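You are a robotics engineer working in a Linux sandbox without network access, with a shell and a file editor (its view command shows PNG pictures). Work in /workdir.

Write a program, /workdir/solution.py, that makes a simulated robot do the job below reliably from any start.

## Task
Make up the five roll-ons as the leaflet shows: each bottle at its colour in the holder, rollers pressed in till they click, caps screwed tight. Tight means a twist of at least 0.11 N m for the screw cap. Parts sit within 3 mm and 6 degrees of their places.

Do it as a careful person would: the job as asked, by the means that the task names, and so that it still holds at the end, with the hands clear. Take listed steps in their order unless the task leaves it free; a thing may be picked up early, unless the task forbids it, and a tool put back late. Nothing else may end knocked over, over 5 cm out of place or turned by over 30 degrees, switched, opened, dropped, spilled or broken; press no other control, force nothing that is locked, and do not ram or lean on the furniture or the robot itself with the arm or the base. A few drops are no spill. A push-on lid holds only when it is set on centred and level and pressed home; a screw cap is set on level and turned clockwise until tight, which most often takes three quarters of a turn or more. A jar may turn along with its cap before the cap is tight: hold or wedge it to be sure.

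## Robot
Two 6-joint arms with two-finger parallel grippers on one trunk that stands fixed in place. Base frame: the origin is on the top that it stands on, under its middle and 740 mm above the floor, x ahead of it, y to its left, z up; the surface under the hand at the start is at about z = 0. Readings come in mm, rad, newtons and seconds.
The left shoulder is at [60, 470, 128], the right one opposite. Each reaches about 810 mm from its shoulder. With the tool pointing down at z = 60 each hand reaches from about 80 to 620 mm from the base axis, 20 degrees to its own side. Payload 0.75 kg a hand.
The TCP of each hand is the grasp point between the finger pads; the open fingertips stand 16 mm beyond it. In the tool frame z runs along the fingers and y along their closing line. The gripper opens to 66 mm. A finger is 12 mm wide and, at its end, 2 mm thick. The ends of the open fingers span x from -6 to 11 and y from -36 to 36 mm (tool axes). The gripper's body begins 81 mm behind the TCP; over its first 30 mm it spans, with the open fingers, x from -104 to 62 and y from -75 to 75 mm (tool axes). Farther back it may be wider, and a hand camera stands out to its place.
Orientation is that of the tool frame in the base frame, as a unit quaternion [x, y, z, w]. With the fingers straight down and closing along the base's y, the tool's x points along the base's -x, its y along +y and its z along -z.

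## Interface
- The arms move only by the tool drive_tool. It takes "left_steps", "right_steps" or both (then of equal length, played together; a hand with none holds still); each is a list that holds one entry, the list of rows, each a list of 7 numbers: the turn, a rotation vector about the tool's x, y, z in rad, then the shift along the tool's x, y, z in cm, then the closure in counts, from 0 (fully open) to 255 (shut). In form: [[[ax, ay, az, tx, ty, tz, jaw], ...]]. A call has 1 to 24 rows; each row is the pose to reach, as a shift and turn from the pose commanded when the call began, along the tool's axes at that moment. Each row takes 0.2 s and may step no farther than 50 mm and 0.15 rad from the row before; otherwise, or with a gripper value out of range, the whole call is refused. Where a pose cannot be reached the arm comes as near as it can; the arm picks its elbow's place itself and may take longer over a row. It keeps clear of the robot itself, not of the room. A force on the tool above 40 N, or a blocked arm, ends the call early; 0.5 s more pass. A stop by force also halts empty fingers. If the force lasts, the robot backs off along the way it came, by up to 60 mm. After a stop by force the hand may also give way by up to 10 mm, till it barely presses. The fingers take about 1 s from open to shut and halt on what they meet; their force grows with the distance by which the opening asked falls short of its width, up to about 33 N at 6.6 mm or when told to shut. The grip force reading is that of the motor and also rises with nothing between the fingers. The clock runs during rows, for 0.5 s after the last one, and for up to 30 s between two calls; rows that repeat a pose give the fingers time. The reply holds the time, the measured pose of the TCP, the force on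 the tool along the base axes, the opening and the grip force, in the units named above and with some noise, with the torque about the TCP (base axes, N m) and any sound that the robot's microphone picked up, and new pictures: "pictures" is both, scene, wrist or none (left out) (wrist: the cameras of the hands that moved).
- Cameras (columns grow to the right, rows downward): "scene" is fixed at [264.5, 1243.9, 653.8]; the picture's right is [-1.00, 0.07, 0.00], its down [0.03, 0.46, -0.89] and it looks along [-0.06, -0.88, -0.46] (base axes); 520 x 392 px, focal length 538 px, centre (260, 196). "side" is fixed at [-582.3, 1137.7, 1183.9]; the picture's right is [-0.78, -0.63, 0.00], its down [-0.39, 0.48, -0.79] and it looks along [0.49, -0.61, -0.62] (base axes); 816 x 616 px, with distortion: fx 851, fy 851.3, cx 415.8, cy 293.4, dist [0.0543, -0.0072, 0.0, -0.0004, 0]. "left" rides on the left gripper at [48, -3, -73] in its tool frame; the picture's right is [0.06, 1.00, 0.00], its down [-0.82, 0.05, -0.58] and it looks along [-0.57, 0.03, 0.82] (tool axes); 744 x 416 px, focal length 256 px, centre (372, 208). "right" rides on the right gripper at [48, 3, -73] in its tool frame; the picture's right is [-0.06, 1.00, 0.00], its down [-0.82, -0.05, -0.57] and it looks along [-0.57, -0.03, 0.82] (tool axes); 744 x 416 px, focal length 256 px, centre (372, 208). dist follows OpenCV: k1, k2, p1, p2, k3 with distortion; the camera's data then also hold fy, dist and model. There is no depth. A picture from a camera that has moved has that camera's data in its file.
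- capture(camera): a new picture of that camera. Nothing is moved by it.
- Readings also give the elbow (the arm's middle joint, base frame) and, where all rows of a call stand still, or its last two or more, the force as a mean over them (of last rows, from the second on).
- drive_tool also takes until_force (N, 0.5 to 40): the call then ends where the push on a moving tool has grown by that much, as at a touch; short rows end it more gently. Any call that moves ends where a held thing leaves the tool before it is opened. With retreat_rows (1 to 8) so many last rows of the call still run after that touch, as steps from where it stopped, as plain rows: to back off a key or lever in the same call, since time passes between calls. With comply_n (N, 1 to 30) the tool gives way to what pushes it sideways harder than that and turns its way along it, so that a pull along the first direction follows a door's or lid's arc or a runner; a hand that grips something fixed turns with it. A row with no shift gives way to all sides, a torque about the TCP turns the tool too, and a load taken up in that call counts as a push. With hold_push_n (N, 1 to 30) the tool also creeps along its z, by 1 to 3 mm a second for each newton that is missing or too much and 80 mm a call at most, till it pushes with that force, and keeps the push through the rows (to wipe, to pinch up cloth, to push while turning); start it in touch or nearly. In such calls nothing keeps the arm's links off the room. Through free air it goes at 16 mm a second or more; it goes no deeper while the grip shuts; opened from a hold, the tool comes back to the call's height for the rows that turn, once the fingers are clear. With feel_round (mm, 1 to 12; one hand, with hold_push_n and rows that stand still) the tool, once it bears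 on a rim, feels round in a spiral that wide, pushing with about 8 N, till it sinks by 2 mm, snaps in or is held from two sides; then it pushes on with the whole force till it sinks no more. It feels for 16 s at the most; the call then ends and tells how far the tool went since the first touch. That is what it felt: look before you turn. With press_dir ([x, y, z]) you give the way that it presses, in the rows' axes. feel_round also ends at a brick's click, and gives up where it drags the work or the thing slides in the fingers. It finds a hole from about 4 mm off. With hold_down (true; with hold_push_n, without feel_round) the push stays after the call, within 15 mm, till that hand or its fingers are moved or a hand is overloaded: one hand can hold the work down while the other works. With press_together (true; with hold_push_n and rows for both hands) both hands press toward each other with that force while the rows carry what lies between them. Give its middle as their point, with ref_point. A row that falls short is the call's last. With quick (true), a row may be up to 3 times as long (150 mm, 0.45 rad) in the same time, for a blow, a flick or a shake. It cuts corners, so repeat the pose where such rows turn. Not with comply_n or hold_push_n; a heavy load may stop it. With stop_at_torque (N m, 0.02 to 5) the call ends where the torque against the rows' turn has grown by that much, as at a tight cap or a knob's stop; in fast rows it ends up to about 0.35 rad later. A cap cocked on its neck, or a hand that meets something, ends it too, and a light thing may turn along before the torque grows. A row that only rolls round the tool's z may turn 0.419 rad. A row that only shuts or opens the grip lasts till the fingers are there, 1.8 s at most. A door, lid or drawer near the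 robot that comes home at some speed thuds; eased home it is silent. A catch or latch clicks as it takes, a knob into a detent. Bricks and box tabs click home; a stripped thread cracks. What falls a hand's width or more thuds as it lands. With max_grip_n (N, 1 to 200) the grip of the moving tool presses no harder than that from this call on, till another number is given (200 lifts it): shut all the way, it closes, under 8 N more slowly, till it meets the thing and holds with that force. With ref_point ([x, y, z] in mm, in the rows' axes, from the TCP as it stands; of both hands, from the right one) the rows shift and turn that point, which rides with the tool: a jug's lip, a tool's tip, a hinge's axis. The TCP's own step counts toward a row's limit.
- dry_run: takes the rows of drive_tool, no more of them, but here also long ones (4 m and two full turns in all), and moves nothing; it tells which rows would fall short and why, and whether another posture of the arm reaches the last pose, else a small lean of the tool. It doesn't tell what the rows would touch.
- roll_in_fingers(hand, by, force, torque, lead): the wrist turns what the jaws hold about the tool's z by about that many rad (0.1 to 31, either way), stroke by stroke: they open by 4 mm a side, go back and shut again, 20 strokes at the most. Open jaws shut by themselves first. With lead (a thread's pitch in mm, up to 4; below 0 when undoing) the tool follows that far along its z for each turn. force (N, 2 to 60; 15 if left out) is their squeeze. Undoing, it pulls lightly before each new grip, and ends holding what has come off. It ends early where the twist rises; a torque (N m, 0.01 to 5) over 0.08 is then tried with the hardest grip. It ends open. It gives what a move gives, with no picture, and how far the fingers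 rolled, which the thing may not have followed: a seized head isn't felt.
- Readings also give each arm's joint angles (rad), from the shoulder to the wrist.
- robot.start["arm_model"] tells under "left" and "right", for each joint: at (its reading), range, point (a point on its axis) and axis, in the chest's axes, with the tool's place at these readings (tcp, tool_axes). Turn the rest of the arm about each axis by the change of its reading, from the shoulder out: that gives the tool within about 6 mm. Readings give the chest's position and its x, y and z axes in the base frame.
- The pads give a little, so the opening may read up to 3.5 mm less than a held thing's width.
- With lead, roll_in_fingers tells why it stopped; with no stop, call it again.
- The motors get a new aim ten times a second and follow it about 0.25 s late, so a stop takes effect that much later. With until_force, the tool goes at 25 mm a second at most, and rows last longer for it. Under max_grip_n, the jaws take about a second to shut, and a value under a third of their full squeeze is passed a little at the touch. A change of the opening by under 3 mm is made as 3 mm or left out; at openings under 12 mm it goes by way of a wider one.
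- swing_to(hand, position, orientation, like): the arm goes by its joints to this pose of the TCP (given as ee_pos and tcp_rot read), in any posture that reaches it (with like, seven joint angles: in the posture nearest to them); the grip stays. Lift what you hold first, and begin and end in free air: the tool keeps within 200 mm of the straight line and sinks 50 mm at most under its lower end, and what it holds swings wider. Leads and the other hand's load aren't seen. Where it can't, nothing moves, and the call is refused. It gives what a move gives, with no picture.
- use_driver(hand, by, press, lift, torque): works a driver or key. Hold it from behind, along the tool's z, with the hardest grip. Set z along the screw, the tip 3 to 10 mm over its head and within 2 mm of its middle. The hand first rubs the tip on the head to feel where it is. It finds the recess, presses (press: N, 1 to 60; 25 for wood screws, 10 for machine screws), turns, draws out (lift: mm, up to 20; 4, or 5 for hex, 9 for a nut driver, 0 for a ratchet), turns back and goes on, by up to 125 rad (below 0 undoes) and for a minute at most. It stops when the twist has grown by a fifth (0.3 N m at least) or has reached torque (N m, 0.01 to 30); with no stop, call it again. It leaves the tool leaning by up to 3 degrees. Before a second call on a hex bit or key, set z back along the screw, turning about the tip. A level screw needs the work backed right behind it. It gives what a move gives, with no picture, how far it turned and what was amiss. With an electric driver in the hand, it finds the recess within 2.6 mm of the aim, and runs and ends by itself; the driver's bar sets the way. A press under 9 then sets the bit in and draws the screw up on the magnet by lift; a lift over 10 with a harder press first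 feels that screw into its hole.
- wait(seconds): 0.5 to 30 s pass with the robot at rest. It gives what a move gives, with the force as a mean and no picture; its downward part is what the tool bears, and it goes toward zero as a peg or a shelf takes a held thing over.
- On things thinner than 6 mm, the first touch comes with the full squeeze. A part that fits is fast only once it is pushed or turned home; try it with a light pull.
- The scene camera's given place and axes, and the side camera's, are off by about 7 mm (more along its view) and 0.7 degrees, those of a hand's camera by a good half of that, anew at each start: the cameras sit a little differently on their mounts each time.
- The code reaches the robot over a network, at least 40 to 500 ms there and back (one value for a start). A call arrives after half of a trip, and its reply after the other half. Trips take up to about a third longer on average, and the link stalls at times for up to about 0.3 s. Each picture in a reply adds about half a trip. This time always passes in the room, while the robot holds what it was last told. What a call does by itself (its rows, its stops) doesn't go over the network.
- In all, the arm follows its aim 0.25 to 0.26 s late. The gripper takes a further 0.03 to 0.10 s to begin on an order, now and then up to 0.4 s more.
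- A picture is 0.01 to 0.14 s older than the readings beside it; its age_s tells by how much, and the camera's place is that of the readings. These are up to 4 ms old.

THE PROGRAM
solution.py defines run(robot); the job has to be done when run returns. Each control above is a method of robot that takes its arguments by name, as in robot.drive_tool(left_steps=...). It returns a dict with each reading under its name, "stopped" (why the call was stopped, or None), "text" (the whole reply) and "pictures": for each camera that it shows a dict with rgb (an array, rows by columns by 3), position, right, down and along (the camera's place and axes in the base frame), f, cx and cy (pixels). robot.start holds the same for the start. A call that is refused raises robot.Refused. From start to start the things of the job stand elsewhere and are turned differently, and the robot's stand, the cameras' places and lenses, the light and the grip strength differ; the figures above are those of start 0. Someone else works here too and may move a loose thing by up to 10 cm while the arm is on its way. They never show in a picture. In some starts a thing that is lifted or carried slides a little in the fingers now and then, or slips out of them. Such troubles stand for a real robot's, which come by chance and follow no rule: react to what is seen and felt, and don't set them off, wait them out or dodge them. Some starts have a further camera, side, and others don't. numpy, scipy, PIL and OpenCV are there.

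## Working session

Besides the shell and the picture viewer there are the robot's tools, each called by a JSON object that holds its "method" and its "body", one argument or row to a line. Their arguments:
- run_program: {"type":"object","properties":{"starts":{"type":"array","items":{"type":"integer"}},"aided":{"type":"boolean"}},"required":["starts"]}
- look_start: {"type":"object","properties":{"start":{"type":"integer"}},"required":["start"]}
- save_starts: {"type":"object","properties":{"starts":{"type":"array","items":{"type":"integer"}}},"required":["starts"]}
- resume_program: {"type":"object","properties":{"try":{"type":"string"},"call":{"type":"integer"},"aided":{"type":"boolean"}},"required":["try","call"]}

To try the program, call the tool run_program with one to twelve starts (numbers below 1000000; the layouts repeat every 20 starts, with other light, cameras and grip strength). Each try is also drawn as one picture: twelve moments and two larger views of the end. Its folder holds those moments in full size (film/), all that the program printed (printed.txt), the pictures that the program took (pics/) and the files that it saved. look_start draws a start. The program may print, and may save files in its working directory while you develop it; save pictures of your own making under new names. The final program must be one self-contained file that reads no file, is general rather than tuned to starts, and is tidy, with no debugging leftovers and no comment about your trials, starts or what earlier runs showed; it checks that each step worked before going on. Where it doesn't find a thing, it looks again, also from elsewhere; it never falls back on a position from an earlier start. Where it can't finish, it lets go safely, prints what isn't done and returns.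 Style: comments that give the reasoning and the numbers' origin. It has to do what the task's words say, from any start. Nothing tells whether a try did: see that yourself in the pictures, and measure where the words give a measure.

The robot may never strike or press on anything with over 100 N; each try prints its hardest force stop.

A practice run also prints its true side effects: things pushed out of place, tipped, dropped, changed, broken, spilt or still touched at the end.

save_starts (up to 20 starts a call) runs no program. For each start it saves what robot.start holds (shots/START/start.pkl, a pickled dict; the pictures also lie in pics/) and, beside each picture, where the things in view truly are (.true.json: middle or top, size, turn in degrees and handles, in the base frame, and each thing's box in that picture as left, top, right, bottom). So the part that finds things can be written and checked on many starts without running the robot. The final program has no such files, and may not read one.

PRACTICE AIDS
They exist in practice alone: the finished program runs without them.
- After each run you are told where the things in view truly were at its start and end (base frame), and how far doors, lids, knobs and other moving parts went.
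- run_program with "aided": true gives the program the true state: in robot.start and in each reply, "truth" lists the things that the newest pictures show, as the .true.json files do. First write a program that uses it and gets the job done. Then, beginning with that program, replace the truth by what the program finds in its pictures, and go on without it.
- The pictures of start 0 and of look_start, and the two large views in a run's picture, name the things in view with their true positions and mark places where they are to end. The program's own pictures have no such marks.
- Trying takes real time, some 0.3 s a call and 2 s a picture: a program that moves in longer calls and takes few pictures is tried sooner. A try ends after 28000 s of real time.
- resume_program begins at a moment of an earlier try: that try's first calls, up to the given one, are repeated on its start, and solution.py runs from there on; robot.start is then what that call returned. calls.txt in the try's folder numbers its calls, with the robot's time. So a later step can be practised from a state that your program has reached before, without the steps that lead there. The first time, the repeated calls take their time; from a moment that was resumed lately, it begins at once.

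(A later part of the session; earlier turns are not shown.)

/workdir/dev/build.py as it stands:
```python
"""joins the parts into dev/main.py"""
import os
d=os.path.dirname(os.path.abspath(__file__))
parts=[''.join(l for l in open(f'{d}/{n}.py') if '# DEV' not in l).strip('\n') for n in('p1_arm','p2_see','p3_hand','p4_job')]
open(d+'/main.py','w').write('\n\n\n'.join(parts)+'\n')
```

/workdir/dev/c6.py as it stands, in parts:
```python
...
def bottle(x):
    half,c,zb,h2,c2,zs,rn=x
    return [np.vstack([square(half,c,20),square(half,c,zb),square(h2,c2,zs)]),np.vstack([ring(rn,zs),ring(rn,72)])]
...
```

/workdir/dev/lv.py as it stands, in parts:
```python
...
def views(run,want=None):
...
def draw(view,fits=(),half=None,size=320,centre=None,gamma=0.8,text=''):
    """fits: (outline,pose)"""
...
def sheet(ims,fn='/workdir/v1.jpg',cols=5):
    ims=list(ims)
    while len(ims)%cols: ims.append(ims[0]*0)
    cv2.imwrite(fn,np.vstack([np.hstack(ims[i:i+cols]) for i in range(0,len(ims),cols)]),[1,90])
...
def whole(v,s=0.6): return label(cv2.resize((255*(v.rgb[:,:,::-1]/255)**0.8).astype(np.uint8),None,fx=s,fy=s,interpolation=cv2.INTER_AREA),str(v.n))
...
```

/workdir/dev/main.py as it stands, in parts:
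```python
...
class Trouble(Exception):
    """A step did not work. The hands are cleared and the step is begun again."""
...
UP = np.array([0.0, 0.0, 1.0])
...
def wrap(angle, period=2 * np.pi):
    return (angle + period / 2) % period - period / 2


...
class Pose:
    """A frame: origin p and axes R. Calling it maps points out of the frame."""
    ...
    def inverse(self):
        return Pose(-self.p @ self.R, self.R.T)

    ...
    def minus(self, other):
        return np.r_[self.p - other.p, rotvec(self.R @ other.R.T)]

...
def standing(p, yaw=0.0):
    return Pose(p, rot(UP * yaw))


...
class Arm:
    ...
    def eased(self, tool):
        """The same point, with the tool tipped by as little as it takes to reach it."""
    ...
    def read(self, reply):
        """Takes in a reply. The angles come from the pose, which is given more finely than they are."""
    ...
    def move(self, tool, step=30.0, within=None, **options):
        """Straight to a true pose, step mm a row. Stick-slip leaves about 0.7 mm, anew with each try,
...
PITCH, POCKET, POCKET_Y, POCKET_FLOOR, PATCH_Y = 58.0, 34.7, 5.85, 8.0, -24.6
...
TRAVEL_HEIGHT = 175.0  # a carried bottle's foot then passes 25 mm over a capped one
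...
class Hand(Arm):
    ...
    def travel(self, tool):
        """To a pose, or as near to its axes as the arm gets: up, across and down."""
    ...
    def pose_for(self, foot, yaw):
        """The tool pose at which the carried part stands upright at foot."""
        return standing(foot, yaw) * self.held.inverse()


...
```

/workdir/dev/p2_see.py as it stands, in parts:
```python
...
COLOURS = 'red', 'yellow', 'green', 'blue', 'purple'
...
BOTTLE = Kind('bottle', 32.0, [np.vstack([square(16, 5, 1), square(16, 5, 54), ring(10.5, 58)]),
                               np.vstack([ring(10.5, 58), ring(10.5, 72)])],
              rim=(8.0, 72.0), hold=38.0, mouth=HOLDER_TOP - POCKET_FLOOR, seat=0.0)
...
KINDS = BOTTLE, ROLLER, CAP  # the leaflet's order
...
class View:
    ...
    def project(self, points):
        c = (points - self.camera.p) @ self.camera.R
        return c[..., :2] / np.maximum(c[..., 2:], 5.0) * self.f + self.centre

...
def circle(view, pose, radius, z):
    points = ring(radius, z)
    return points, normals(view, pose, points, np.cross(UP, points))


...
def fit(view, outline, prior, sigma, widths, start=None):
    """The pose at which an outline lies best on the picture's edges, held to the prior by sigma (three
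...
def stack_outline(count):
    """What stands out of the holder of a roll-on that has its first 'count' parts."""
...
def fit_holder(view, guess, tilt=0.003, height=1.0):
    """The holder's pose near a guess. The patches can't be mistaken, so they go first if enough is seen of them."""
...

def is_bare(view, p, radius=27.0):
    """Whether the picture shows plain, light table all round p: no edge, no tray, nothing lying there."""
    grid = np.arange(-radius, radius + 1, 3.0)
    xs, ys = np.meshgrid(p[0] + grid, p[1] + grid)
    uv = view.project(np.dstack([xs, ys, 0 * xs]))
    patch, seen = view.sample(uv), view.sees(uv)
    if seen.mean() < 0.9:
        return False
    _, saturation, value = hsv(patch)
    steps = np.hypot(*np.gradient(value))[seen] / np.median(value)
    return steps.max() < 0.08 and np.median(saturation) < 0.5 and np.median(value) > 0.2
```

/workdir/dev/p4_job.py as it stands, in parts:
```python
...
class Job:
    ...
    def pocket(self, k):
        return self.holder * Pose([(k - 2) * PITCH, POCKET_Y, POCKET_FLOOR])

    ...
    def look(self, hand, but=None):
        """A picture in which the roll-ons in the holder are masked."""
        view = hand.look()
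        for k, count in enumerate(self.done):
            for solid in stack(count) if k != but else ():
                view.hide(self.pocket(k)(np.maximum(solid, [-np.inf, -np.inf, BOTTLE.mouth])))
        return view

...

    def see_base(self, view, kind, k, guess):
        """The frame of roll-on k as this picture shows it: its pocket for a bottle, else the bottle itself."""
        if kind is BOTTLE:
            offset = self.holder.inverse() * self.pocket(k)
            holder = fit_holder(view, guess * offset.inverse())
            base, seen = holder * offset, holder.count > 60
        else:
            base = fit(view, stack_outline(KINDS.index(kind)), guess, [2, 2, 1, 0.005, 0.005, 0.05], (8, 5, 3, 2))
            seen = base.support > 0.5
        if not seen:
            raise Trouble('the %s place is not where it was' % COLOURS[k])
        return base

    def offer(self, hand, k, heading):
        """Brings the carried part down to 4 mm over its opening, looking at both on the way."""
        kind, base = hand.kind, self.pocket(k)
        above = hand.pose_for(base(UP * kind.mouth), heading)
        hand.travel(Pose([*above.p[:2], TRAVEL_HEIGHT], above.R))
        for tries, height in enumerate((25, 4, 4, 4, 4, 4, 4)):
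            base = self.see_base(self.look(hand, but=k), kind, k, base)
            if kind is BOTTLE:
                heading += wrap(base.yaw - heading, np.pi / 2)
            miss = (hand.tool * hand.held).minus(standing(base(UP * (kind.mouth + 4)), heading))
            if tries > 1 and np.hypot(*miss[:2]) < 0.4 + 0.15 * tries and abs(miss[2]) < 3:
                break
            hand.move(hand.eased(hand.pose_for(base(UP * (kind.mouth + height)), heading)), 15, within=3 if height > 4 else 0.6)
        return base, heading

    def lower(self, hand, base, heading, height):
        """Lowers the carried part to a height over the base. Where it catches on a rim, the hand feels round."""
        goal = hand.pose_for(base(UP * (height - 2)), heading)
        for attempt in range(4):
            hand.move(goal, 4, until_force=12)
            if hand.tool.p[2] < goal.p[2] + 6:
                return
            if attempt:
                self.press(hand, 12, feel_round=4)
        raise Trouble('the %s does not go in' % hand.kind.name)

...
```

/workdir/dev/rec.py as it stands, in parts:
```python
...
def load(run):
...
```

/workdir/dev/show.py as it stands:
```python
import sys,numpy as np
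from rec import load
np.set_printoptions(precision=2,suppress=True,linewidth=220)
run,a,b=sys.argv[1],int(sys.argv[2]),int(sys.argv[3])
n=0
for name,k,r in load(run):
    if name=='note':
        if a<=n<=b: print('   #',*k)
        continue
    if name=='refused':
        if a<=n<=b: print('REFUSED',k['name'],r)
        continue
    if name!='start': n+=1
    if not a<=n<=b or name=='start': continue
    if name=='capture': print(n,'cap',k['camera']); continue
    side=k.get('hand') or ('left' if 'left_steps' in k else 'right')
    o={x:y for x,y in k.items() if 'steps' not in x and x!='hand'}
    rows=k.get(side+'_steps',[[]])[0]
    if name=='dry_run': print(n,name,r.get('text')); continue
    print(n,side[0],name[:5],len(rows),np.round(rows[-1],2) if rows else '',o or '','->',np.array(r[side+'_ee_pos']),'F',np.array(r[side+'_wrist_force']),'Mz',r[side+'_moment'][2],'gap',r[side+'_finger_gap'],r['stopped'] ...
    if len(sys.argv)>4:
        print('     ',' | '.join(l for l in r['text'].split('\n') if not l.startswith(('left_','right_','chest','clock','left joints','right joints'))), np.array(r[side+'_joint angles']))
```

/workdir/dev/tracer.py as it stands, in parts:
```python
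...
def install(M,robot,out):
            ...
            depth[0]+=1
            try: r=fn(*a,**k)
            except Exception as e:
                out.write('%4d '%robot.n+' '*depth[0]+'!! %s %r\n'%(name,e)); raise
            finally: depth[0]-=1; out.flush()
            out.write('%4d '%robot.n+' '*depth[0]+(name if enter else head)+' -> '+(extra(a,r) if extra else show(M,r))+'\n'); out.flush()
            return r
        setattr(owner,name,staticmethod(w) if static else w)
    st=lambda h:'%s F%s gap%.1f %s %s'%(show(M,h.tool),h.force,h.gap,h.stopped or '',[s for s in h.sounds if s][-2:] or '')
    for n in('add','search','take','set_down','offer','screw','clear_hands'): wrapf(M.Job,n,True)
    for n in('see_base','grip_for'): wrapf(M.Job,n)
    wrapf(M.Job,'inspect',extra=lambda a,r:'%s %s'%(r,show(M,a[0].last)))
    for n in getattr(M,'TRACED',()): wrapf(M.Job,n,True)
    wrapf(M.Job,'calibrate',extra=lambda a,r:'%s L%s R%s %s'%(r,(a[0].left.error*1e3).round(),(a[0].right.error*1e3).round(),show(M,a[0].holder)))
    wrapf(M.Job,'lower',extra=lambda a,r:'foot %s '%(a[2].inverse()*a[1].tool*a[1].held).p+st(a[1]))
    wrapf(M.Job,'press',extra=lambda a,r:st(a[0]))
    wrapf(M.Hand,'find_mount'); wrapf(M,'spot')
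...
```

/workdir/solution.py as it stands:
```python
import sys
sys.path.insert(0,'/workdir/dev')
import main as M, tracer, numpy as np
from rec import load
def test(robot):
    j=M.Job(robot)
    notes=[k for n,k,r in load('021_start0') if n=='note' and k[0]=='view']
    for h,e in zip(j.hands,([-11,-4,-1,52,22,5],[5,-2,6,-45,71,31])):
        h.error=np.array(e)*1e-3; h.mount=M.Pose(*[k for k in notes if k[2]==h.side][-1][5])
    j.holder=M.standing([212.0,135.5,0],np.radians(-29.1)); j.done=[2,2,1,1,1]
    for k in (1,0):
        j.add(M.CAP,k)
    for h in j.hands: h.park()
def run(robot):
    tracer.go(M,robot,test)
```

{"method": "resume_program", "body": {
  "try": "021_start0",
  "call": 428,
  "aided": true
}}

```text
start 0: the program crashed; ended at 634 s after 45 calls; force stops 0; side effects: roll cap2 is still touched; picture: runs/023_start0/film.png
truly, at the start (base frame, mm): capping holder middle [218.0, 138.0, 16.0], turned -29.0 degrees; red scent bottle middle [330.0, 418.0, 40.0], turned -74.0 degrees; yellow scent bottle middle [312.0, 480.0, 40.0], turned -74.0 degrees; green scent bottle middle [278.0, 370.0, 40.0], turned -74.0 degrees; blue scent bottle middle [348.0, 357.0, 40.0], turned -74.0 degrees; purple scent bottle middle [260.0, 431.0, 40.0], turned -74.0 degrees; ball roller middle [256.0, -82.0, 24.0], turned -96.0 degrees; screw cap middle [318.0, -89.0, 21.0], turned -96.0 degrees; ball roller middle [251.0, -130.0, 24.0], turned -96.0 degrees; screw cap middle [313.0, -136.0, 21.0], turned -96.0 degrees; ball roller middle [246.0, -178.0, 24.0], turned -96.0 degrees; screw cap middle [308.0, -184.0, 21.0], turned -96.0 degrees; ball roller middle [242.0, -226.0, 24.0], turned -96.0 degrees; screw cap middle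 [303.0, -232.0, 21.0], turned -96.0 degrees; ball roller middle [237.0, -273.0, 24.0], turned -96.0 degrees; screw cap middle [298.0, -280.0, 21.0], turned -96.0 degrees
truly, at the end (base frame, mm): capping holder middle [218.0, 138.0, 16.0], turned -29.0 degrees; red scent bottle middle [119.0, 200.0, 44.0], turned -28.0 degrees; yellow scent bottle middle [169.0, 172.0, 44.0], turned -28.0 degrees; green scent bottle middle [221.0, 143.0, 44.0], turned -29.0 degrees; blue scent bottle middle [272.0, 115.0, 44.0], turned -28.0 degrees; purple scent bottle middle [323.0, 89.0, 44.0], turned -29.0 degrees; ball roller middle [255.0, -84.0, 24.0], turned -96.0 degrees; screw cap middle [317.0, -90.0, 21.0], turned -96.0 degrees; ball roller middle [251.0, -132.0, 24.0], turned -96.0 degrees; screw cap middle [312.0, -138.0, 21.0], turned -96.0 degrees; ball roller middle [169.0, 172.0, 84.0], turned -126.0 degrees; screw cap middle [169.0, 171.0, 121.0], turned -126.0 degrees; ball roller middle [236.0, 3.0, 13.0], turned -96.0 degrees; screw cap middle [303.0, -234.0, 21.0], turned -96.0 degrees; ball roller middle [119.0, 200.0, 84.0], turned 32.0 degrees; screw cap middle [298.0, -281.0, 21.0], turned -96.0 degrees
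Traceback (most recent call last):
  File "solution.py", line 15, in run
    tracer.go(M,robot,test)
    ~~~~~~~~~^^^^^^^^^^^^^^
  File "/workdir/dev/tracer.py", line 61, in go
    try: (fn or M.run)(robot)
         ~~~~~~~~~~~~~^^^^^^^
  File "solution.py", line 12, in test
    j.add(M.CAP,k)
    ~~~~~^^^^^^^^^
  File "/workdir/dev/tracer.py", line 51, in ad
    robot.note('state',robot.n,dict(done=list(j.done),holder=(j.holder.p,j.holder.R),hands=[(h.error,h.mount.p,h.mount.R,h.jaw) for h in j.hands])); return add(j,*a,**k)
                                                                                                                                                            ~~~^^^^^^^^^^
  File "/workdir/dev/tracer.py", line 26, in w
    try: r=fn(*a,**k)
           ~~^^^^^^^^
  File "/workdir/dev/main.py", line 1101, in add
    base, heading = self.offer(hand, k, heading)
                    ~~~~~~~~~~^^^^^^^^^^^^^^^^^^
  File "/workdir/dev/tracer.py", line 26, in w
    try: r=fn(*a,**k)
           ~~^^^^^^^^
  File "/workdir/dev/main.py", line 1006, in offer
    base = self.see_base(self.look(hand, but=k), kind, k, base)
  File "/workdir/dev/tracer.py", line 26, in w
    try: r=fn(*a,**k)
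           ~~^^^^^^^^
  File "/workdir/dev/main.py", line 997, in see_base
    raise Trouble('the %s place is not where it was' % COLOURS[k])
main.Trouble: the yellow place is not where it was
```

```bash
cd /workdir; cut -c1-220 runs/023_start0/trace.txt
```

```text
   0 add(cap,1)
   0  search(cap,1)
   4   spot(cap) -> []
   6   spot(cap) -> [<285.1 -285.4 3.8 y0 s0.85 n63> <290.1 -237.6 3.8 y-0 s0.88 n67> <295.2 -190.1 4.3 y-0 s0.90 n69>]
   6  search -> [<295.2 -190.1 4.3 y-0 s0.90 n69> [<285.1 -285.4 3.8 y0 s0.85 n63> <290.1 -237.6 3.8 y-0 s0.88 n67>]]
   6  grip_for(L,cap,1) -> [-0.00 1.06]
   6  grip_for(R,cap,1) -> None
   6  take(R,cap,1,<295.2 -190.1 4.3 y-0 s0.90 n69>,-0.00)
   9   spot(cap) -> [<296.2 -190.9 3.0 y0 s0.81 n91> <301.3 -143.0 3.4 y0 s0.88 n91> <306.4 -95.9 3.7 y0 s0.70 n69> <290.7 -239.1 3.6 y-0 s0.86 n69>]
  16   close_on(R,cap,<295.7 -191.4 2.9 y0 s0.84 n123>) -> gap 27.6 held <2.3 0.0 29.6 y180>
  16  take -> None
  16  set_down(R,L,-0.00)
  19   see_held(R) -> <229.4 1.6 148.1 y90> held<0.4 -0.2 28.9 y180 s0.85 n78>
  22   see_held(R) -> <268.4 5.1 30.1 y90> held<0.3 -0.1 28.9 y180 s0.90 n83>
  23      ~ ['until_force'] <267.4 -0.9 28.3 y-90> F[ 0.4 -0.3  0.2] gap27.6 stopped in row 7 (right hand): the force on the tool changed by as much as was asked; the commanded pose now lies on the row's line, as far alo
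  24   let_go(R) -> <266.2 -2.4 30.0 y-90> F[-2.9 -4.6 -0.3] gap42.8  
  25  set_down -> <267.5 -1.2 0.0 y90>
  25  take(L,cap,1,<267.5 -1.2 0.0 y90>,[],-0.00)
  31   spot(cap) -> [<269.6 0.3 -0.9 y-0 s0.90 n98>]
  37   close_on(L,cap,<269.8 0.5 -0.7 y0 s0.87 n122>) -> gap 27.6 held <0.2 0.0 26.9 y180>
  37  take -> None
  37  offer(L,1,1.06)
  40   see_held(L) -> <165.8 167.5 154.3 y62 t1> held<0.3 0.0 26.9 y-180 s0.93 n78>
  40   see_base(cap,1,<164.2 168.8 8.0 y-29>) -> <164.4 169.0 8.0 y-29 s0.86 n69>
  43   see_held(L) -> <164.2 168.6 123.3 y61> held<0.3 -0.0 26.8 y-180 s0.92 n78>
  43   see_base(cap,1,<164.4 169.0 8.0 y-29 s0.86 n69>) -> <163.8 169.3 8.4 y-28 s0.77 n49>
  45   see_held(L) -> <164.3 169.2 103.2 y61> held<0.2 -0.0 26.9 y-180 s0.95 n82>
  45    !! see_base Trouble('the yellow place is not where it was')
  45   !! offer Trouble('the yellow place is not where it was')
  45  !! add Trouble('the yellow place is not where it was')
Traceback (most recent call last):
  File "/workdir/dev/tracer.py", line 61, in go
    try: (fn or M.run)(robot)
         ~~~~~~~~~~~~~^^^^^^^
  File "solution.py", line 12, in test
    j.add(M.CAP,k)
    ~~~~~^^^^^^^^^
  File "/workdir/dev/tracer.py", line 51, in ad
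    robot.note('state',robot.n,dict(done=list(j.done),holder=(j.holder.p,j.holder.R),hands=[(h.error,h.mount.p,h.mount.R,h.jaw) for h in j.hands])); return add(j,*a,**k)
                                                                                                                                                            ~~~^^^^^^^^^^
  File "/workdir/dev/tracer.py", line 26, in w
    try: r=fn(*a,**k)
           ~~^^^^^^^^
  File "/workdir/dev/main.py", line 1101, in add
    base, heading = self.offer(hand, k, heading)
                    ~~~~~~~~~~^^^^^^^^^^^^^^^^^^
  File "/workdir/dev/tracer.py", line 26, in w
    try: r=fn(*a,**k)
           ~~^^^^^^^^
  File "/workdir/dev/main.py", line 1006, in offer
    base = self.see_base(self.look(hand, but=k), kind, k, base)
  File "/workdir/dev/tracer.py", line 26, in w
    try: r=fn(*a,**k)
           ~~^^^^^^^^
  File "/workdir/dev/main.py", line 997, in see_base
    raise Trouble('the %s place is not where it was' % COLOURS[k])
main.Trouble: the yellow place is not where it was
real 75 cpu 4
```

```bash
cd /workdir/dev; python - <<'E'
from lv import *
V=views('023_start0',[36,40,43,45])
ims=[draw(v,[],half=130,centre=(372,220),size=400,text=str(n)) for n,v in V.items()]
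sheet(ims,cols=4)
E
python show.py 023_start0 22 24 v | cut -c1-900; python - <<'E'
from rec import load
L=load('023_start0')
print([r for n,k,r in L if n=='capture'][-1]['truth'][0])
E
```

```text
22 cap right
   # view 22 right 27.6 (array([268.44,   4.91,  58.94]), array([[ 0.  , -1.  , -0.01],
       [-1.  , -0.  ,  0.02],
       [-0.02,  0.01, -1.  ]])) (array([ 49.47,   6.41, -70.72]), array([[-0.06, -0.82, -0.57],
       [ 1.  , -0.05, -0.03],
       [ 0.  , -0.57,  0.82]])) cap (array([ 0.34, -0.14, 28.89]), array([[-1.,  0., -0.],
       [ 0.,  1.,  0.],
       [ 0.,  0., -1.]]))
23 r drive 7 [  0.     0.02   0.02   1.04  -0.43   3.69 255.  ] {'until_force': 12} -> [268.8  15.9  29.7] F [ 0.4 -0.3  0.2] Mz 0.0 gap 27.6 stopped in row 7 (right hand): the force on the tool changed by as much as was asked; the commanded pose now lies on the row's line, as far along as the tool got 
      stopped in row 7 (right hand): the force on the tool changed by as much as was asked; the commanded pose now lies on the row's line, as far along as the tool got [ 1.15  0.66  0.    1.25  0.05  1.16 -0.45]
24 r drive 2 [ 0.  0.  0.  0.  0.  0. 90.]  -> [267.5  14.4  31.3] F [-2.9 -4.6 -0.3] Mz -0.03 gap 42.8  
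       [ 1.15  0.66  0.    1.24  0.05  1.18 -0.45]
{'name': 'capping holder', 'centre': [218.0, 138.0, 16.0], 'size': [296.0, 76.0, 32.0], 'yaw': -29.0, 'tilt': 0, 'foot_top_z': [0.0, 32.0]}
```

View /workdir/v1.jpg

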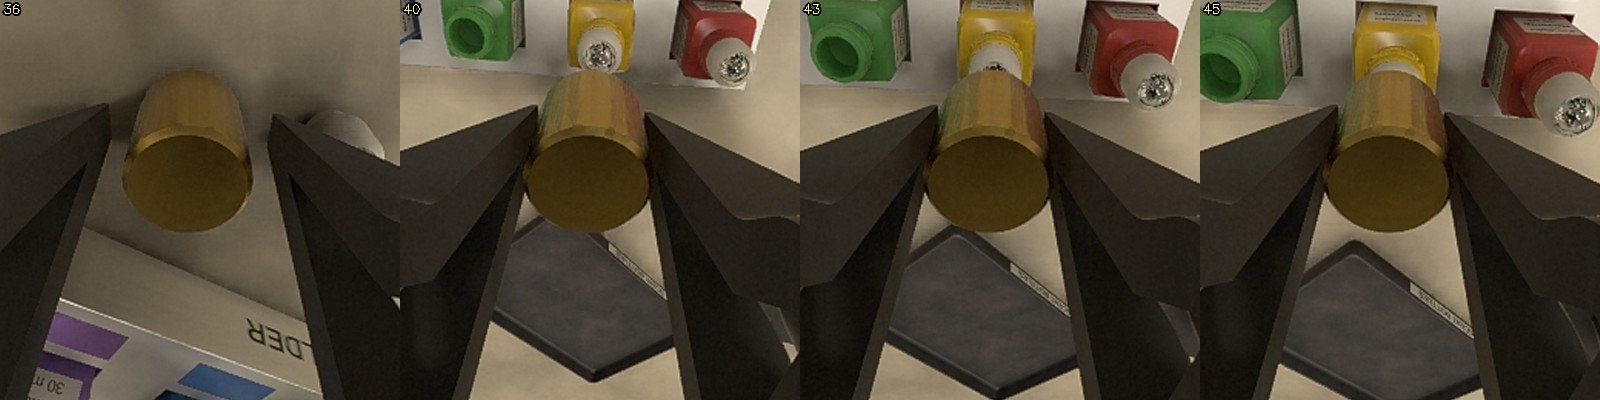

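```bash
cd /workdir/dev; python - <<'E'
s=open('p4_job.py').read()
a=s.index("    def see_base"); b=s.index("    def lower")
s=s[:a]+'''    def see_base(self, view, kind, k, guess):
        """The frame of roll-on k as this picture shows it, or None: its pocket for a bottle, else the bottle."""
        if kind is BOTTLE:
            offset = self.holder.inverse() * self.pocket(k)
            holder = fit_holder(view, guess * offset.inverse())
            return holder * offset if holder.count > 60 else None
        base = fit(view, stack_outline(KINDS.index(kind)), guess, [2, 2, 1, 0.005, 0.005, 0.05], (8, 5, 3, 2))
        return base if base.support > 0.5 else None

    def offer(self, hand, k, heading):
        """Brings the carried part down to 4 mm over its opening, looking at both on the way."""
        kind, base = hand.kind, self.pocket(k)
        above = hand.pose_for(base(UP * kind.mouth), heading)
        hand.travel(Pose([*above.p[:2], TRAVEL_HEIGHT], above.R))
        for tries, height in enumerate((22, 4, 4, 4, 4, 4, 4)):
            seen = self.see_base(self.look(hand, but=k), kind, k, base)
            if not seen and tries < 2:  # lower down, the part itself may hide the place
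                raise Trouble('the %s place is not where it was' % COLOURS[k])
            base = seen or base
            if kind is BOTTLE:
                heading += wrap(base.yaw - heading, np.pi / 2)
            miss = (hand.tool * hand.held).minus(standing(base(UP * (kind.mouth + 4)), heading))
            if tries > 1 and np.hypot(*miss[:2]) < 0.4 + 0.15 * tries and abs(miss[2]) < 3:
                break
            hand.move(hand.eased(hand.pose_for(base(UP * (kind.mouth + height)), heading)), 15, within=3 if height > 4 else 0.6)
        return base, heading

'''+s[b:]
open('p4_job.py','w').write(s)
s=open('p2_see.py').read()
s=s.replace("radius=27.0","radius=36.0")
open('p2_see.py','w').write(s)
s=open('tracer.py').read()
s=s.replace("h.stopped or '',","(h.stopped or '')[:95],")
open('tracer.py','w').write(s)
E
python build.py; cd ..; sed -i 's/^        j.add(M.CAP,k)/        try: j.add(M.CAP,k)\n        except M.Trouble as e: print(e); return/' solution.py
```

```text
(no output)
```

{"method": "resume_program", "body": {
  "try": "021_start0",
  "call": 428,
  "aided": true
}}

```text
start 0: the program ran to its end; ended at 797 s after 148 calls; force stops 0; side effects: roll cap2 is still touched; picture: runs/024_start0/film.png
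truly, at the start (base frame, mm): capping holder middle [218.0, 138.0, 16.0], turned -29.0 degrees; red scent bottle middle [330.0, 418.0, 40.0], turned -74.0 degrees; yellow scent bottle middle [312.0, 480.0, 40.0], turned -74.0 degrees; green scent bottle middle [278.0, 370.0, 40.0], turned -74.0 degrees; blue scent bottle middle [348.0, 357.0, 40.0], turned -74.0 degrees; purple scent bottle middle [260.0, 431.0, 40.0], turned -74.0 degrees; ball roller middle [256.0, -82.0, 24.0], turned -96.0 degrees; screw cap middle [318.0, -89.0, 21.0], turned -96.0 degrees; ball roller middle [251.0, -130.0, 24.0], turned -96.0 degrees; screw cap middle [313.0, -136.0, 21.0], turned -96.0 degrees; ball roller middle [246.0, -178.0, 24.0], turned -96.0 degrees; screw cap middle [308.0, -184.0, 21.0], turned -96.0 degrees; ball roller middle [242.0, -226.0, 24.0], turned -96.0 degrees; screw cap middle [303.0, -232.0, 21.0], turned -96.0 degrees; ball roller middle [237.0, -273.0, 24.0], turned -96.0 degrees; screw cap middle [298.0, -280.0, 21.0], turned -96.0 degrees
truly, at the end (base frame, mm): capping holder middle [218.0, 138.0, 16.0], turned -29.0 degrees; red scent bottle middle [119.0, 200.0, 44.0], turned -28.0 degrees; yellow scent bottle middle [170.0, 171.0, 44.0], turned -24.0 degrees; green scent bottle middle [221.0, 143.0, 44.0], turned -29.0 degrees; blue scent bottle middle [272.0, 115.0, 44.0], turned -28.0 degrees; purple scent bottle middle [323.0, 89.0, 44.0], turned -29.0 degrees; ball roller middle [255.0, -84.0, 24.0], turned -96.0 degrees; screw cap middle [317.0, -90.0, 21.0], turned -96.0 degrees; ball roller middle [251.0, -132.0, 24.0], turned -96.0 degrees; screw cap middle [312.0, -138.0, 21.0], turned -96.0 degrees; ball roller middle [170.0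, 171.0, 84.0], turned -122.0 degrees; screw cap middle [202.0, -76.0, 164.0], turned -106.0 degrees; ball roller middle [236.0, 3.0, 13.0], turned -96.0 degrees; screw cap middle [170.0, 171.0, 85.0], turned -140.0 degrees; ball roller middle [119.0, 200.0, 84.0], turned 32.0 degrees; screw cap middle [298.0, -281.0, 21.0], turned -96.0 degrees
there is no bare place for the cap
```

```bash
cd /workdir; cut -c1-220 runs/024_start0/trace.txt | grep -v "spot\|search"
```

```text
   0 add(cap,1)
   6  grip_for(L,cap,1) -> [-0.00 1.06]
   6  grip_for(R,cap,1) -> None
   6  take(R,cap,1,<289.9 -238.0 3.7 y-0 s0.91 n69>,-0.00)
  17   close_on(R,cap,<289.9 -238.9 3.0 y0 s0.84 n125>) -> gap 27.6 held <1.1 0.0 27.9 y-180>
  17  take -> None
  17  set_down(R,L,-0.00)
  20   see_held(R) -> <231.5 0.7 150.9 y90> held<0.5 -0.2 28.2 y-180 s0.98 n91>
  22   see_held(R) -> <271.4 1.3 147.2 y90> held<0.4 -0.1 28.5 y180 s0.90 n85>
  25   see_held(R) -> <290.4 3.8 25.6 y90> held<0.4 -0.2 28.6 y-180 s0.94 n89>
  28   let_go(R) -> <290.1 -0.9 27.5 y-89> F[1.3 1.9 0.4] gap42.8  
  29  set_down -> <289.5 1.4 0.0 y90>
  29  take(L,cap,1,<289.5 1.4 0.0 y90>,[],-0.00)
  43   close_on(L,cap,<291.4 1.4 -0.3 y0 s0.90 n127>) -> gap 27.6 held <0.8 0.0 27.1 y-180>
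  43  take -> None
  43  offer(L,1,1.06)
  46   see_held(L) -> <165.4 168.9 150.4 y61> held<-0.5 0.2 27.1 y180 s0.93 n82>
  46   see_base(cap,1,<164.2 168.8 8.0 y-29>) -> <163.9 169.1 8.3 y-29 s0.84 n74>
  48   see_held(L) -> <162.7 168.9 123.8 y60> held<-0.3 0.1 26.9 y180 s0.87 n76>
  48   see_base(cap,1,<163.9 169.1 8.3 y-29 s0.84 n74>) -> <163.6 169.4 8.5 y-29 s0.82 n52>
  55   see_held(L) -> <162.4 170.6 102.2 y61> held<-0.7 0.1 27.2 y-180 s0.95 n84>
  55   see_base(cap,1,<163.6 169.4 8.5 y-29 s0.82 n52>) -> None
  61   see_held(L) -> <163.5 169.8 102.3 y61> held<-0.8 0.1 27.3 y-180 s0.94 n83>
  61   see_base(cap,1,<163.6 169.4 8.5 y-29 s0.82 n52>) -> None
  61  offer -> [<163.6 169.4 8.5 y-29 s0.82 n52> 1.06]
  62  lower(L,<163.6 169.4 8.5 y-29 s0.82 n52>,1.06,67.40) -> foot [-0.  -0.8 69.1] <162.8 168.1 104.9 y-119> F[0.6 0.  9.6] gap27.6  
  62  screw(L,1,<163.6 169.4 8.5 y-29 s0.82 n52>,-0.00)
  63      ~ ['stop_at_torque', 'hold_push_n', 'press_dir'] <163.5 169.2 100.3 y84> F[ 1.1 -0.8  4.3] gap27.6   q5 -0.44
  64      ~ ['stop_at_torque', 'hold_push_n', 'press_dir'] <163.6 169.3 99.2 y-53> F[1.2 1.7 4.2] gap27.6   q5 -2.82
  66   let_go(L) -> <161.9 170.1 99.4 y-53> F[ 0.7 -0.8  0.4] gap42.6  
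  71   close_on(L,cap,<163.7 169.4 73.9 y0>) -> gap 27.6 held <0.2 0.0 27.8 y-180>
  72      ~ ['stop_at_torque', 'hold_push_n', 'press_dir'] <164.0 167.0 100.1 y106> F[-0.8  1.9  5.5] gap27.6   q5 -0.06
  73      ~ ['stop_at_torque', 'hold_push_n', 'press_dir'] <164.1 168.8 98.8 y-53> F[-0.6  1.4  3.2] gap27.4   q5 -2.83
  74   let_go(L) -> <164.0 168.5 97.1 y-53> F[-0.6 -0.3  1.2] gap42.4  
  80   close_on(L,cap,<163.7 169.4 71.7 y0>) -> gap 27.6 held <-0.3 0.0 29.3 y180>
  81      ~ ['stop_at_torque', 'hold_push_n', 'press_dir'] <164.3 166.9 99.5 y105> F[-3.   2.1  5.5] gap27.6   q5 -0.08
  82      ~ ['stop_at_torque', 'hold_push_n', 'press_dir'] <164.3 168.3 97.8 y-54> F[-1.6  2.9  7.9] gap27.6   q5 -2.85
  84   let_go(L) -> <164.6 170.7 98.4 y-54> F[-1.   1.8 -1.8] gap42.6  
  93   close_on(L,cap,<163.7 169.4 69.6 y0>) -> gap 27.4 held <-0.8 0.0 28.2 y-180>
  94      ~ ['stop_at_torque', 'hold_push_n', 'press_dir'] <164.3 169.7 96.1 y105> F[-0.5  3.4  6.8] gap27.2   q5 -0.08
  95      ~ ['stop_at_torque', 'hold_push_n', 'press_dir'] <164.5 168.8 95.9 y73> F[ 0.3 -0.4  1.3] gap27.2 stopped in row 5 (left hand): the torque grew by the amount asked; the commanded pose is now th  q5 -0.64
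  96   let_go(L) -> <164.7 168.5 95.8 y73> F[ 0.5 -1.2 -0.2] gap43.2  
 103   close_on(L,cap,<163.7 169.4 68.5 y0>) -> gap 27.6 held <-0.2 0.0 28.2 y-180>
 104      ~ ['stop_at_torque', 'hold_push_n', 'press_dir'] <163.6 168.8 96.5 y-97> F[0.9 0.2 0.1] gap27.2 stopped in row 3 (left hand): the torque grew by the amount asked; the commanded pose is now th  q5 2.69
 105  screw -> None
 106  let_go(L) -> <163.9 168.6 96.3 y-91> F[ 1.4 -1.3  0.5] gap43.2  
 108  inspect(L,1,3) -> True <164.6 170.0 6.3 y-28 s0.85 n146>
 108 add -> None
 108 add(cap,0)
 113  grip_for(L,cap,0) -> [-0.18 -2.34]
 113  grip_for(R,cap,0) -> None
 113  take(R,cap,0,<294.9 -189.1 4.2 y-0 s0.96 n74>,-0.00)
 123   close_on(R,cap,<295.9 -191.0 3.4 y0 s0.87 n129>) -> gap 27.6 held <0.4 0.0 26.8 y-180>
 123  take -> None
 123  set_down(R,L,-0.18)
 126   see_held(R) -> <228.7 1.5 152.0 y90> held<-0.1 -0.2 27.1 y180 s0.98 n92>
 128   see_held(R) -> <269.9 2.0 150.6 y90> held<-0.3 -0.1 27.3 y-180 s0.88 n82>
 130   see_held(R) -> <228.7 -37.5 144.5 y91> held<-0.3 -0.1 27.4 y-180 s0.83 n78>
 132   see_held(R) -> <228.1 37.7 147.5 y90> held<-0.1 -0.2 27.3 y-180 s0.95 n89>
 134   see_held(R) -> <188.2 3.3 145.5 y90> held<-0.1 -0.2 27.2 y-180 s0.94 n88>
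 136   see_held(R) -> <269.6 -41.2 148.0 y90> held<-0.2 -0.1 27.4 y-180 s0.85 n80>
 138   see_held(R) -> <189.9 -38.1 146.5 y91> held<-0.1 -0.1 27.3 y180 s0.93 n87>
 140   see_held(R) -> <309.2 -24.2 147.8 y90> held<-0.2 -0.1 27.3 y-180 s0.86 n81>
 142   see_held(R) -> <231.7 -78.6 147.9 y90> held<-0.2 -0.2 27.5 y180 s0.97 n92>
 144   see_held(R) -> <271.1 -83.5 149.5 y90> held<-0.2 -0.2 27.5 y-180 s0.94 n89>
 146   see_held(R) -> <312.3 -60.4 146.4 y90> held<-0.2 -0.1 27.5 y-180 s0.87 n81>
 148   see_held(R) -> <193.0 -78.6 144.3 y90> held<-0.1 -0.1 27.4 y180 s0.91 n85>
 148   !! set_down Trouble('there is no bare place for the cap')
 148  !! add Trouble('there is no bare place for the cap')
real 293 cpu 7
```

```bash
cd /workdir/dev; python - <<'E'
from lv import *
V=views('024_start0',[108,126,128,130,132,134,140])
v=V[108]; H=standing([212.0,135.5,0],np.radians(-29.1)); P=H*Pose([-58,POCKET_Y,8])
b=fit(v,stack_outline(3),P,[2,2,1,.005,.005,.05],(8,5,3,2))
ims=[draw(v,[(stack_outline(3),b)],size=416)]
ims=[np.hstack([ims[0],draw(v,[],size=416,half=100,centre=(372,160))[:,:328]])]
for n in(126,132,140):
    v=V[n]; im=whole(v,1)
    for x in range(150,391,20):
        for y in range(-200,201,20):
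            u=v.project(np.array([x,y,0.]))
            if abs(u).max()<1000: cv2.circle(im,tuple(np.int32(u)),2,(0,255,0) if is_bare(v,(x,y)) else (0,0,255),-1)
    ims.append(im)
sheet(ims,cols=2)
E
```

```text
(no output)
```

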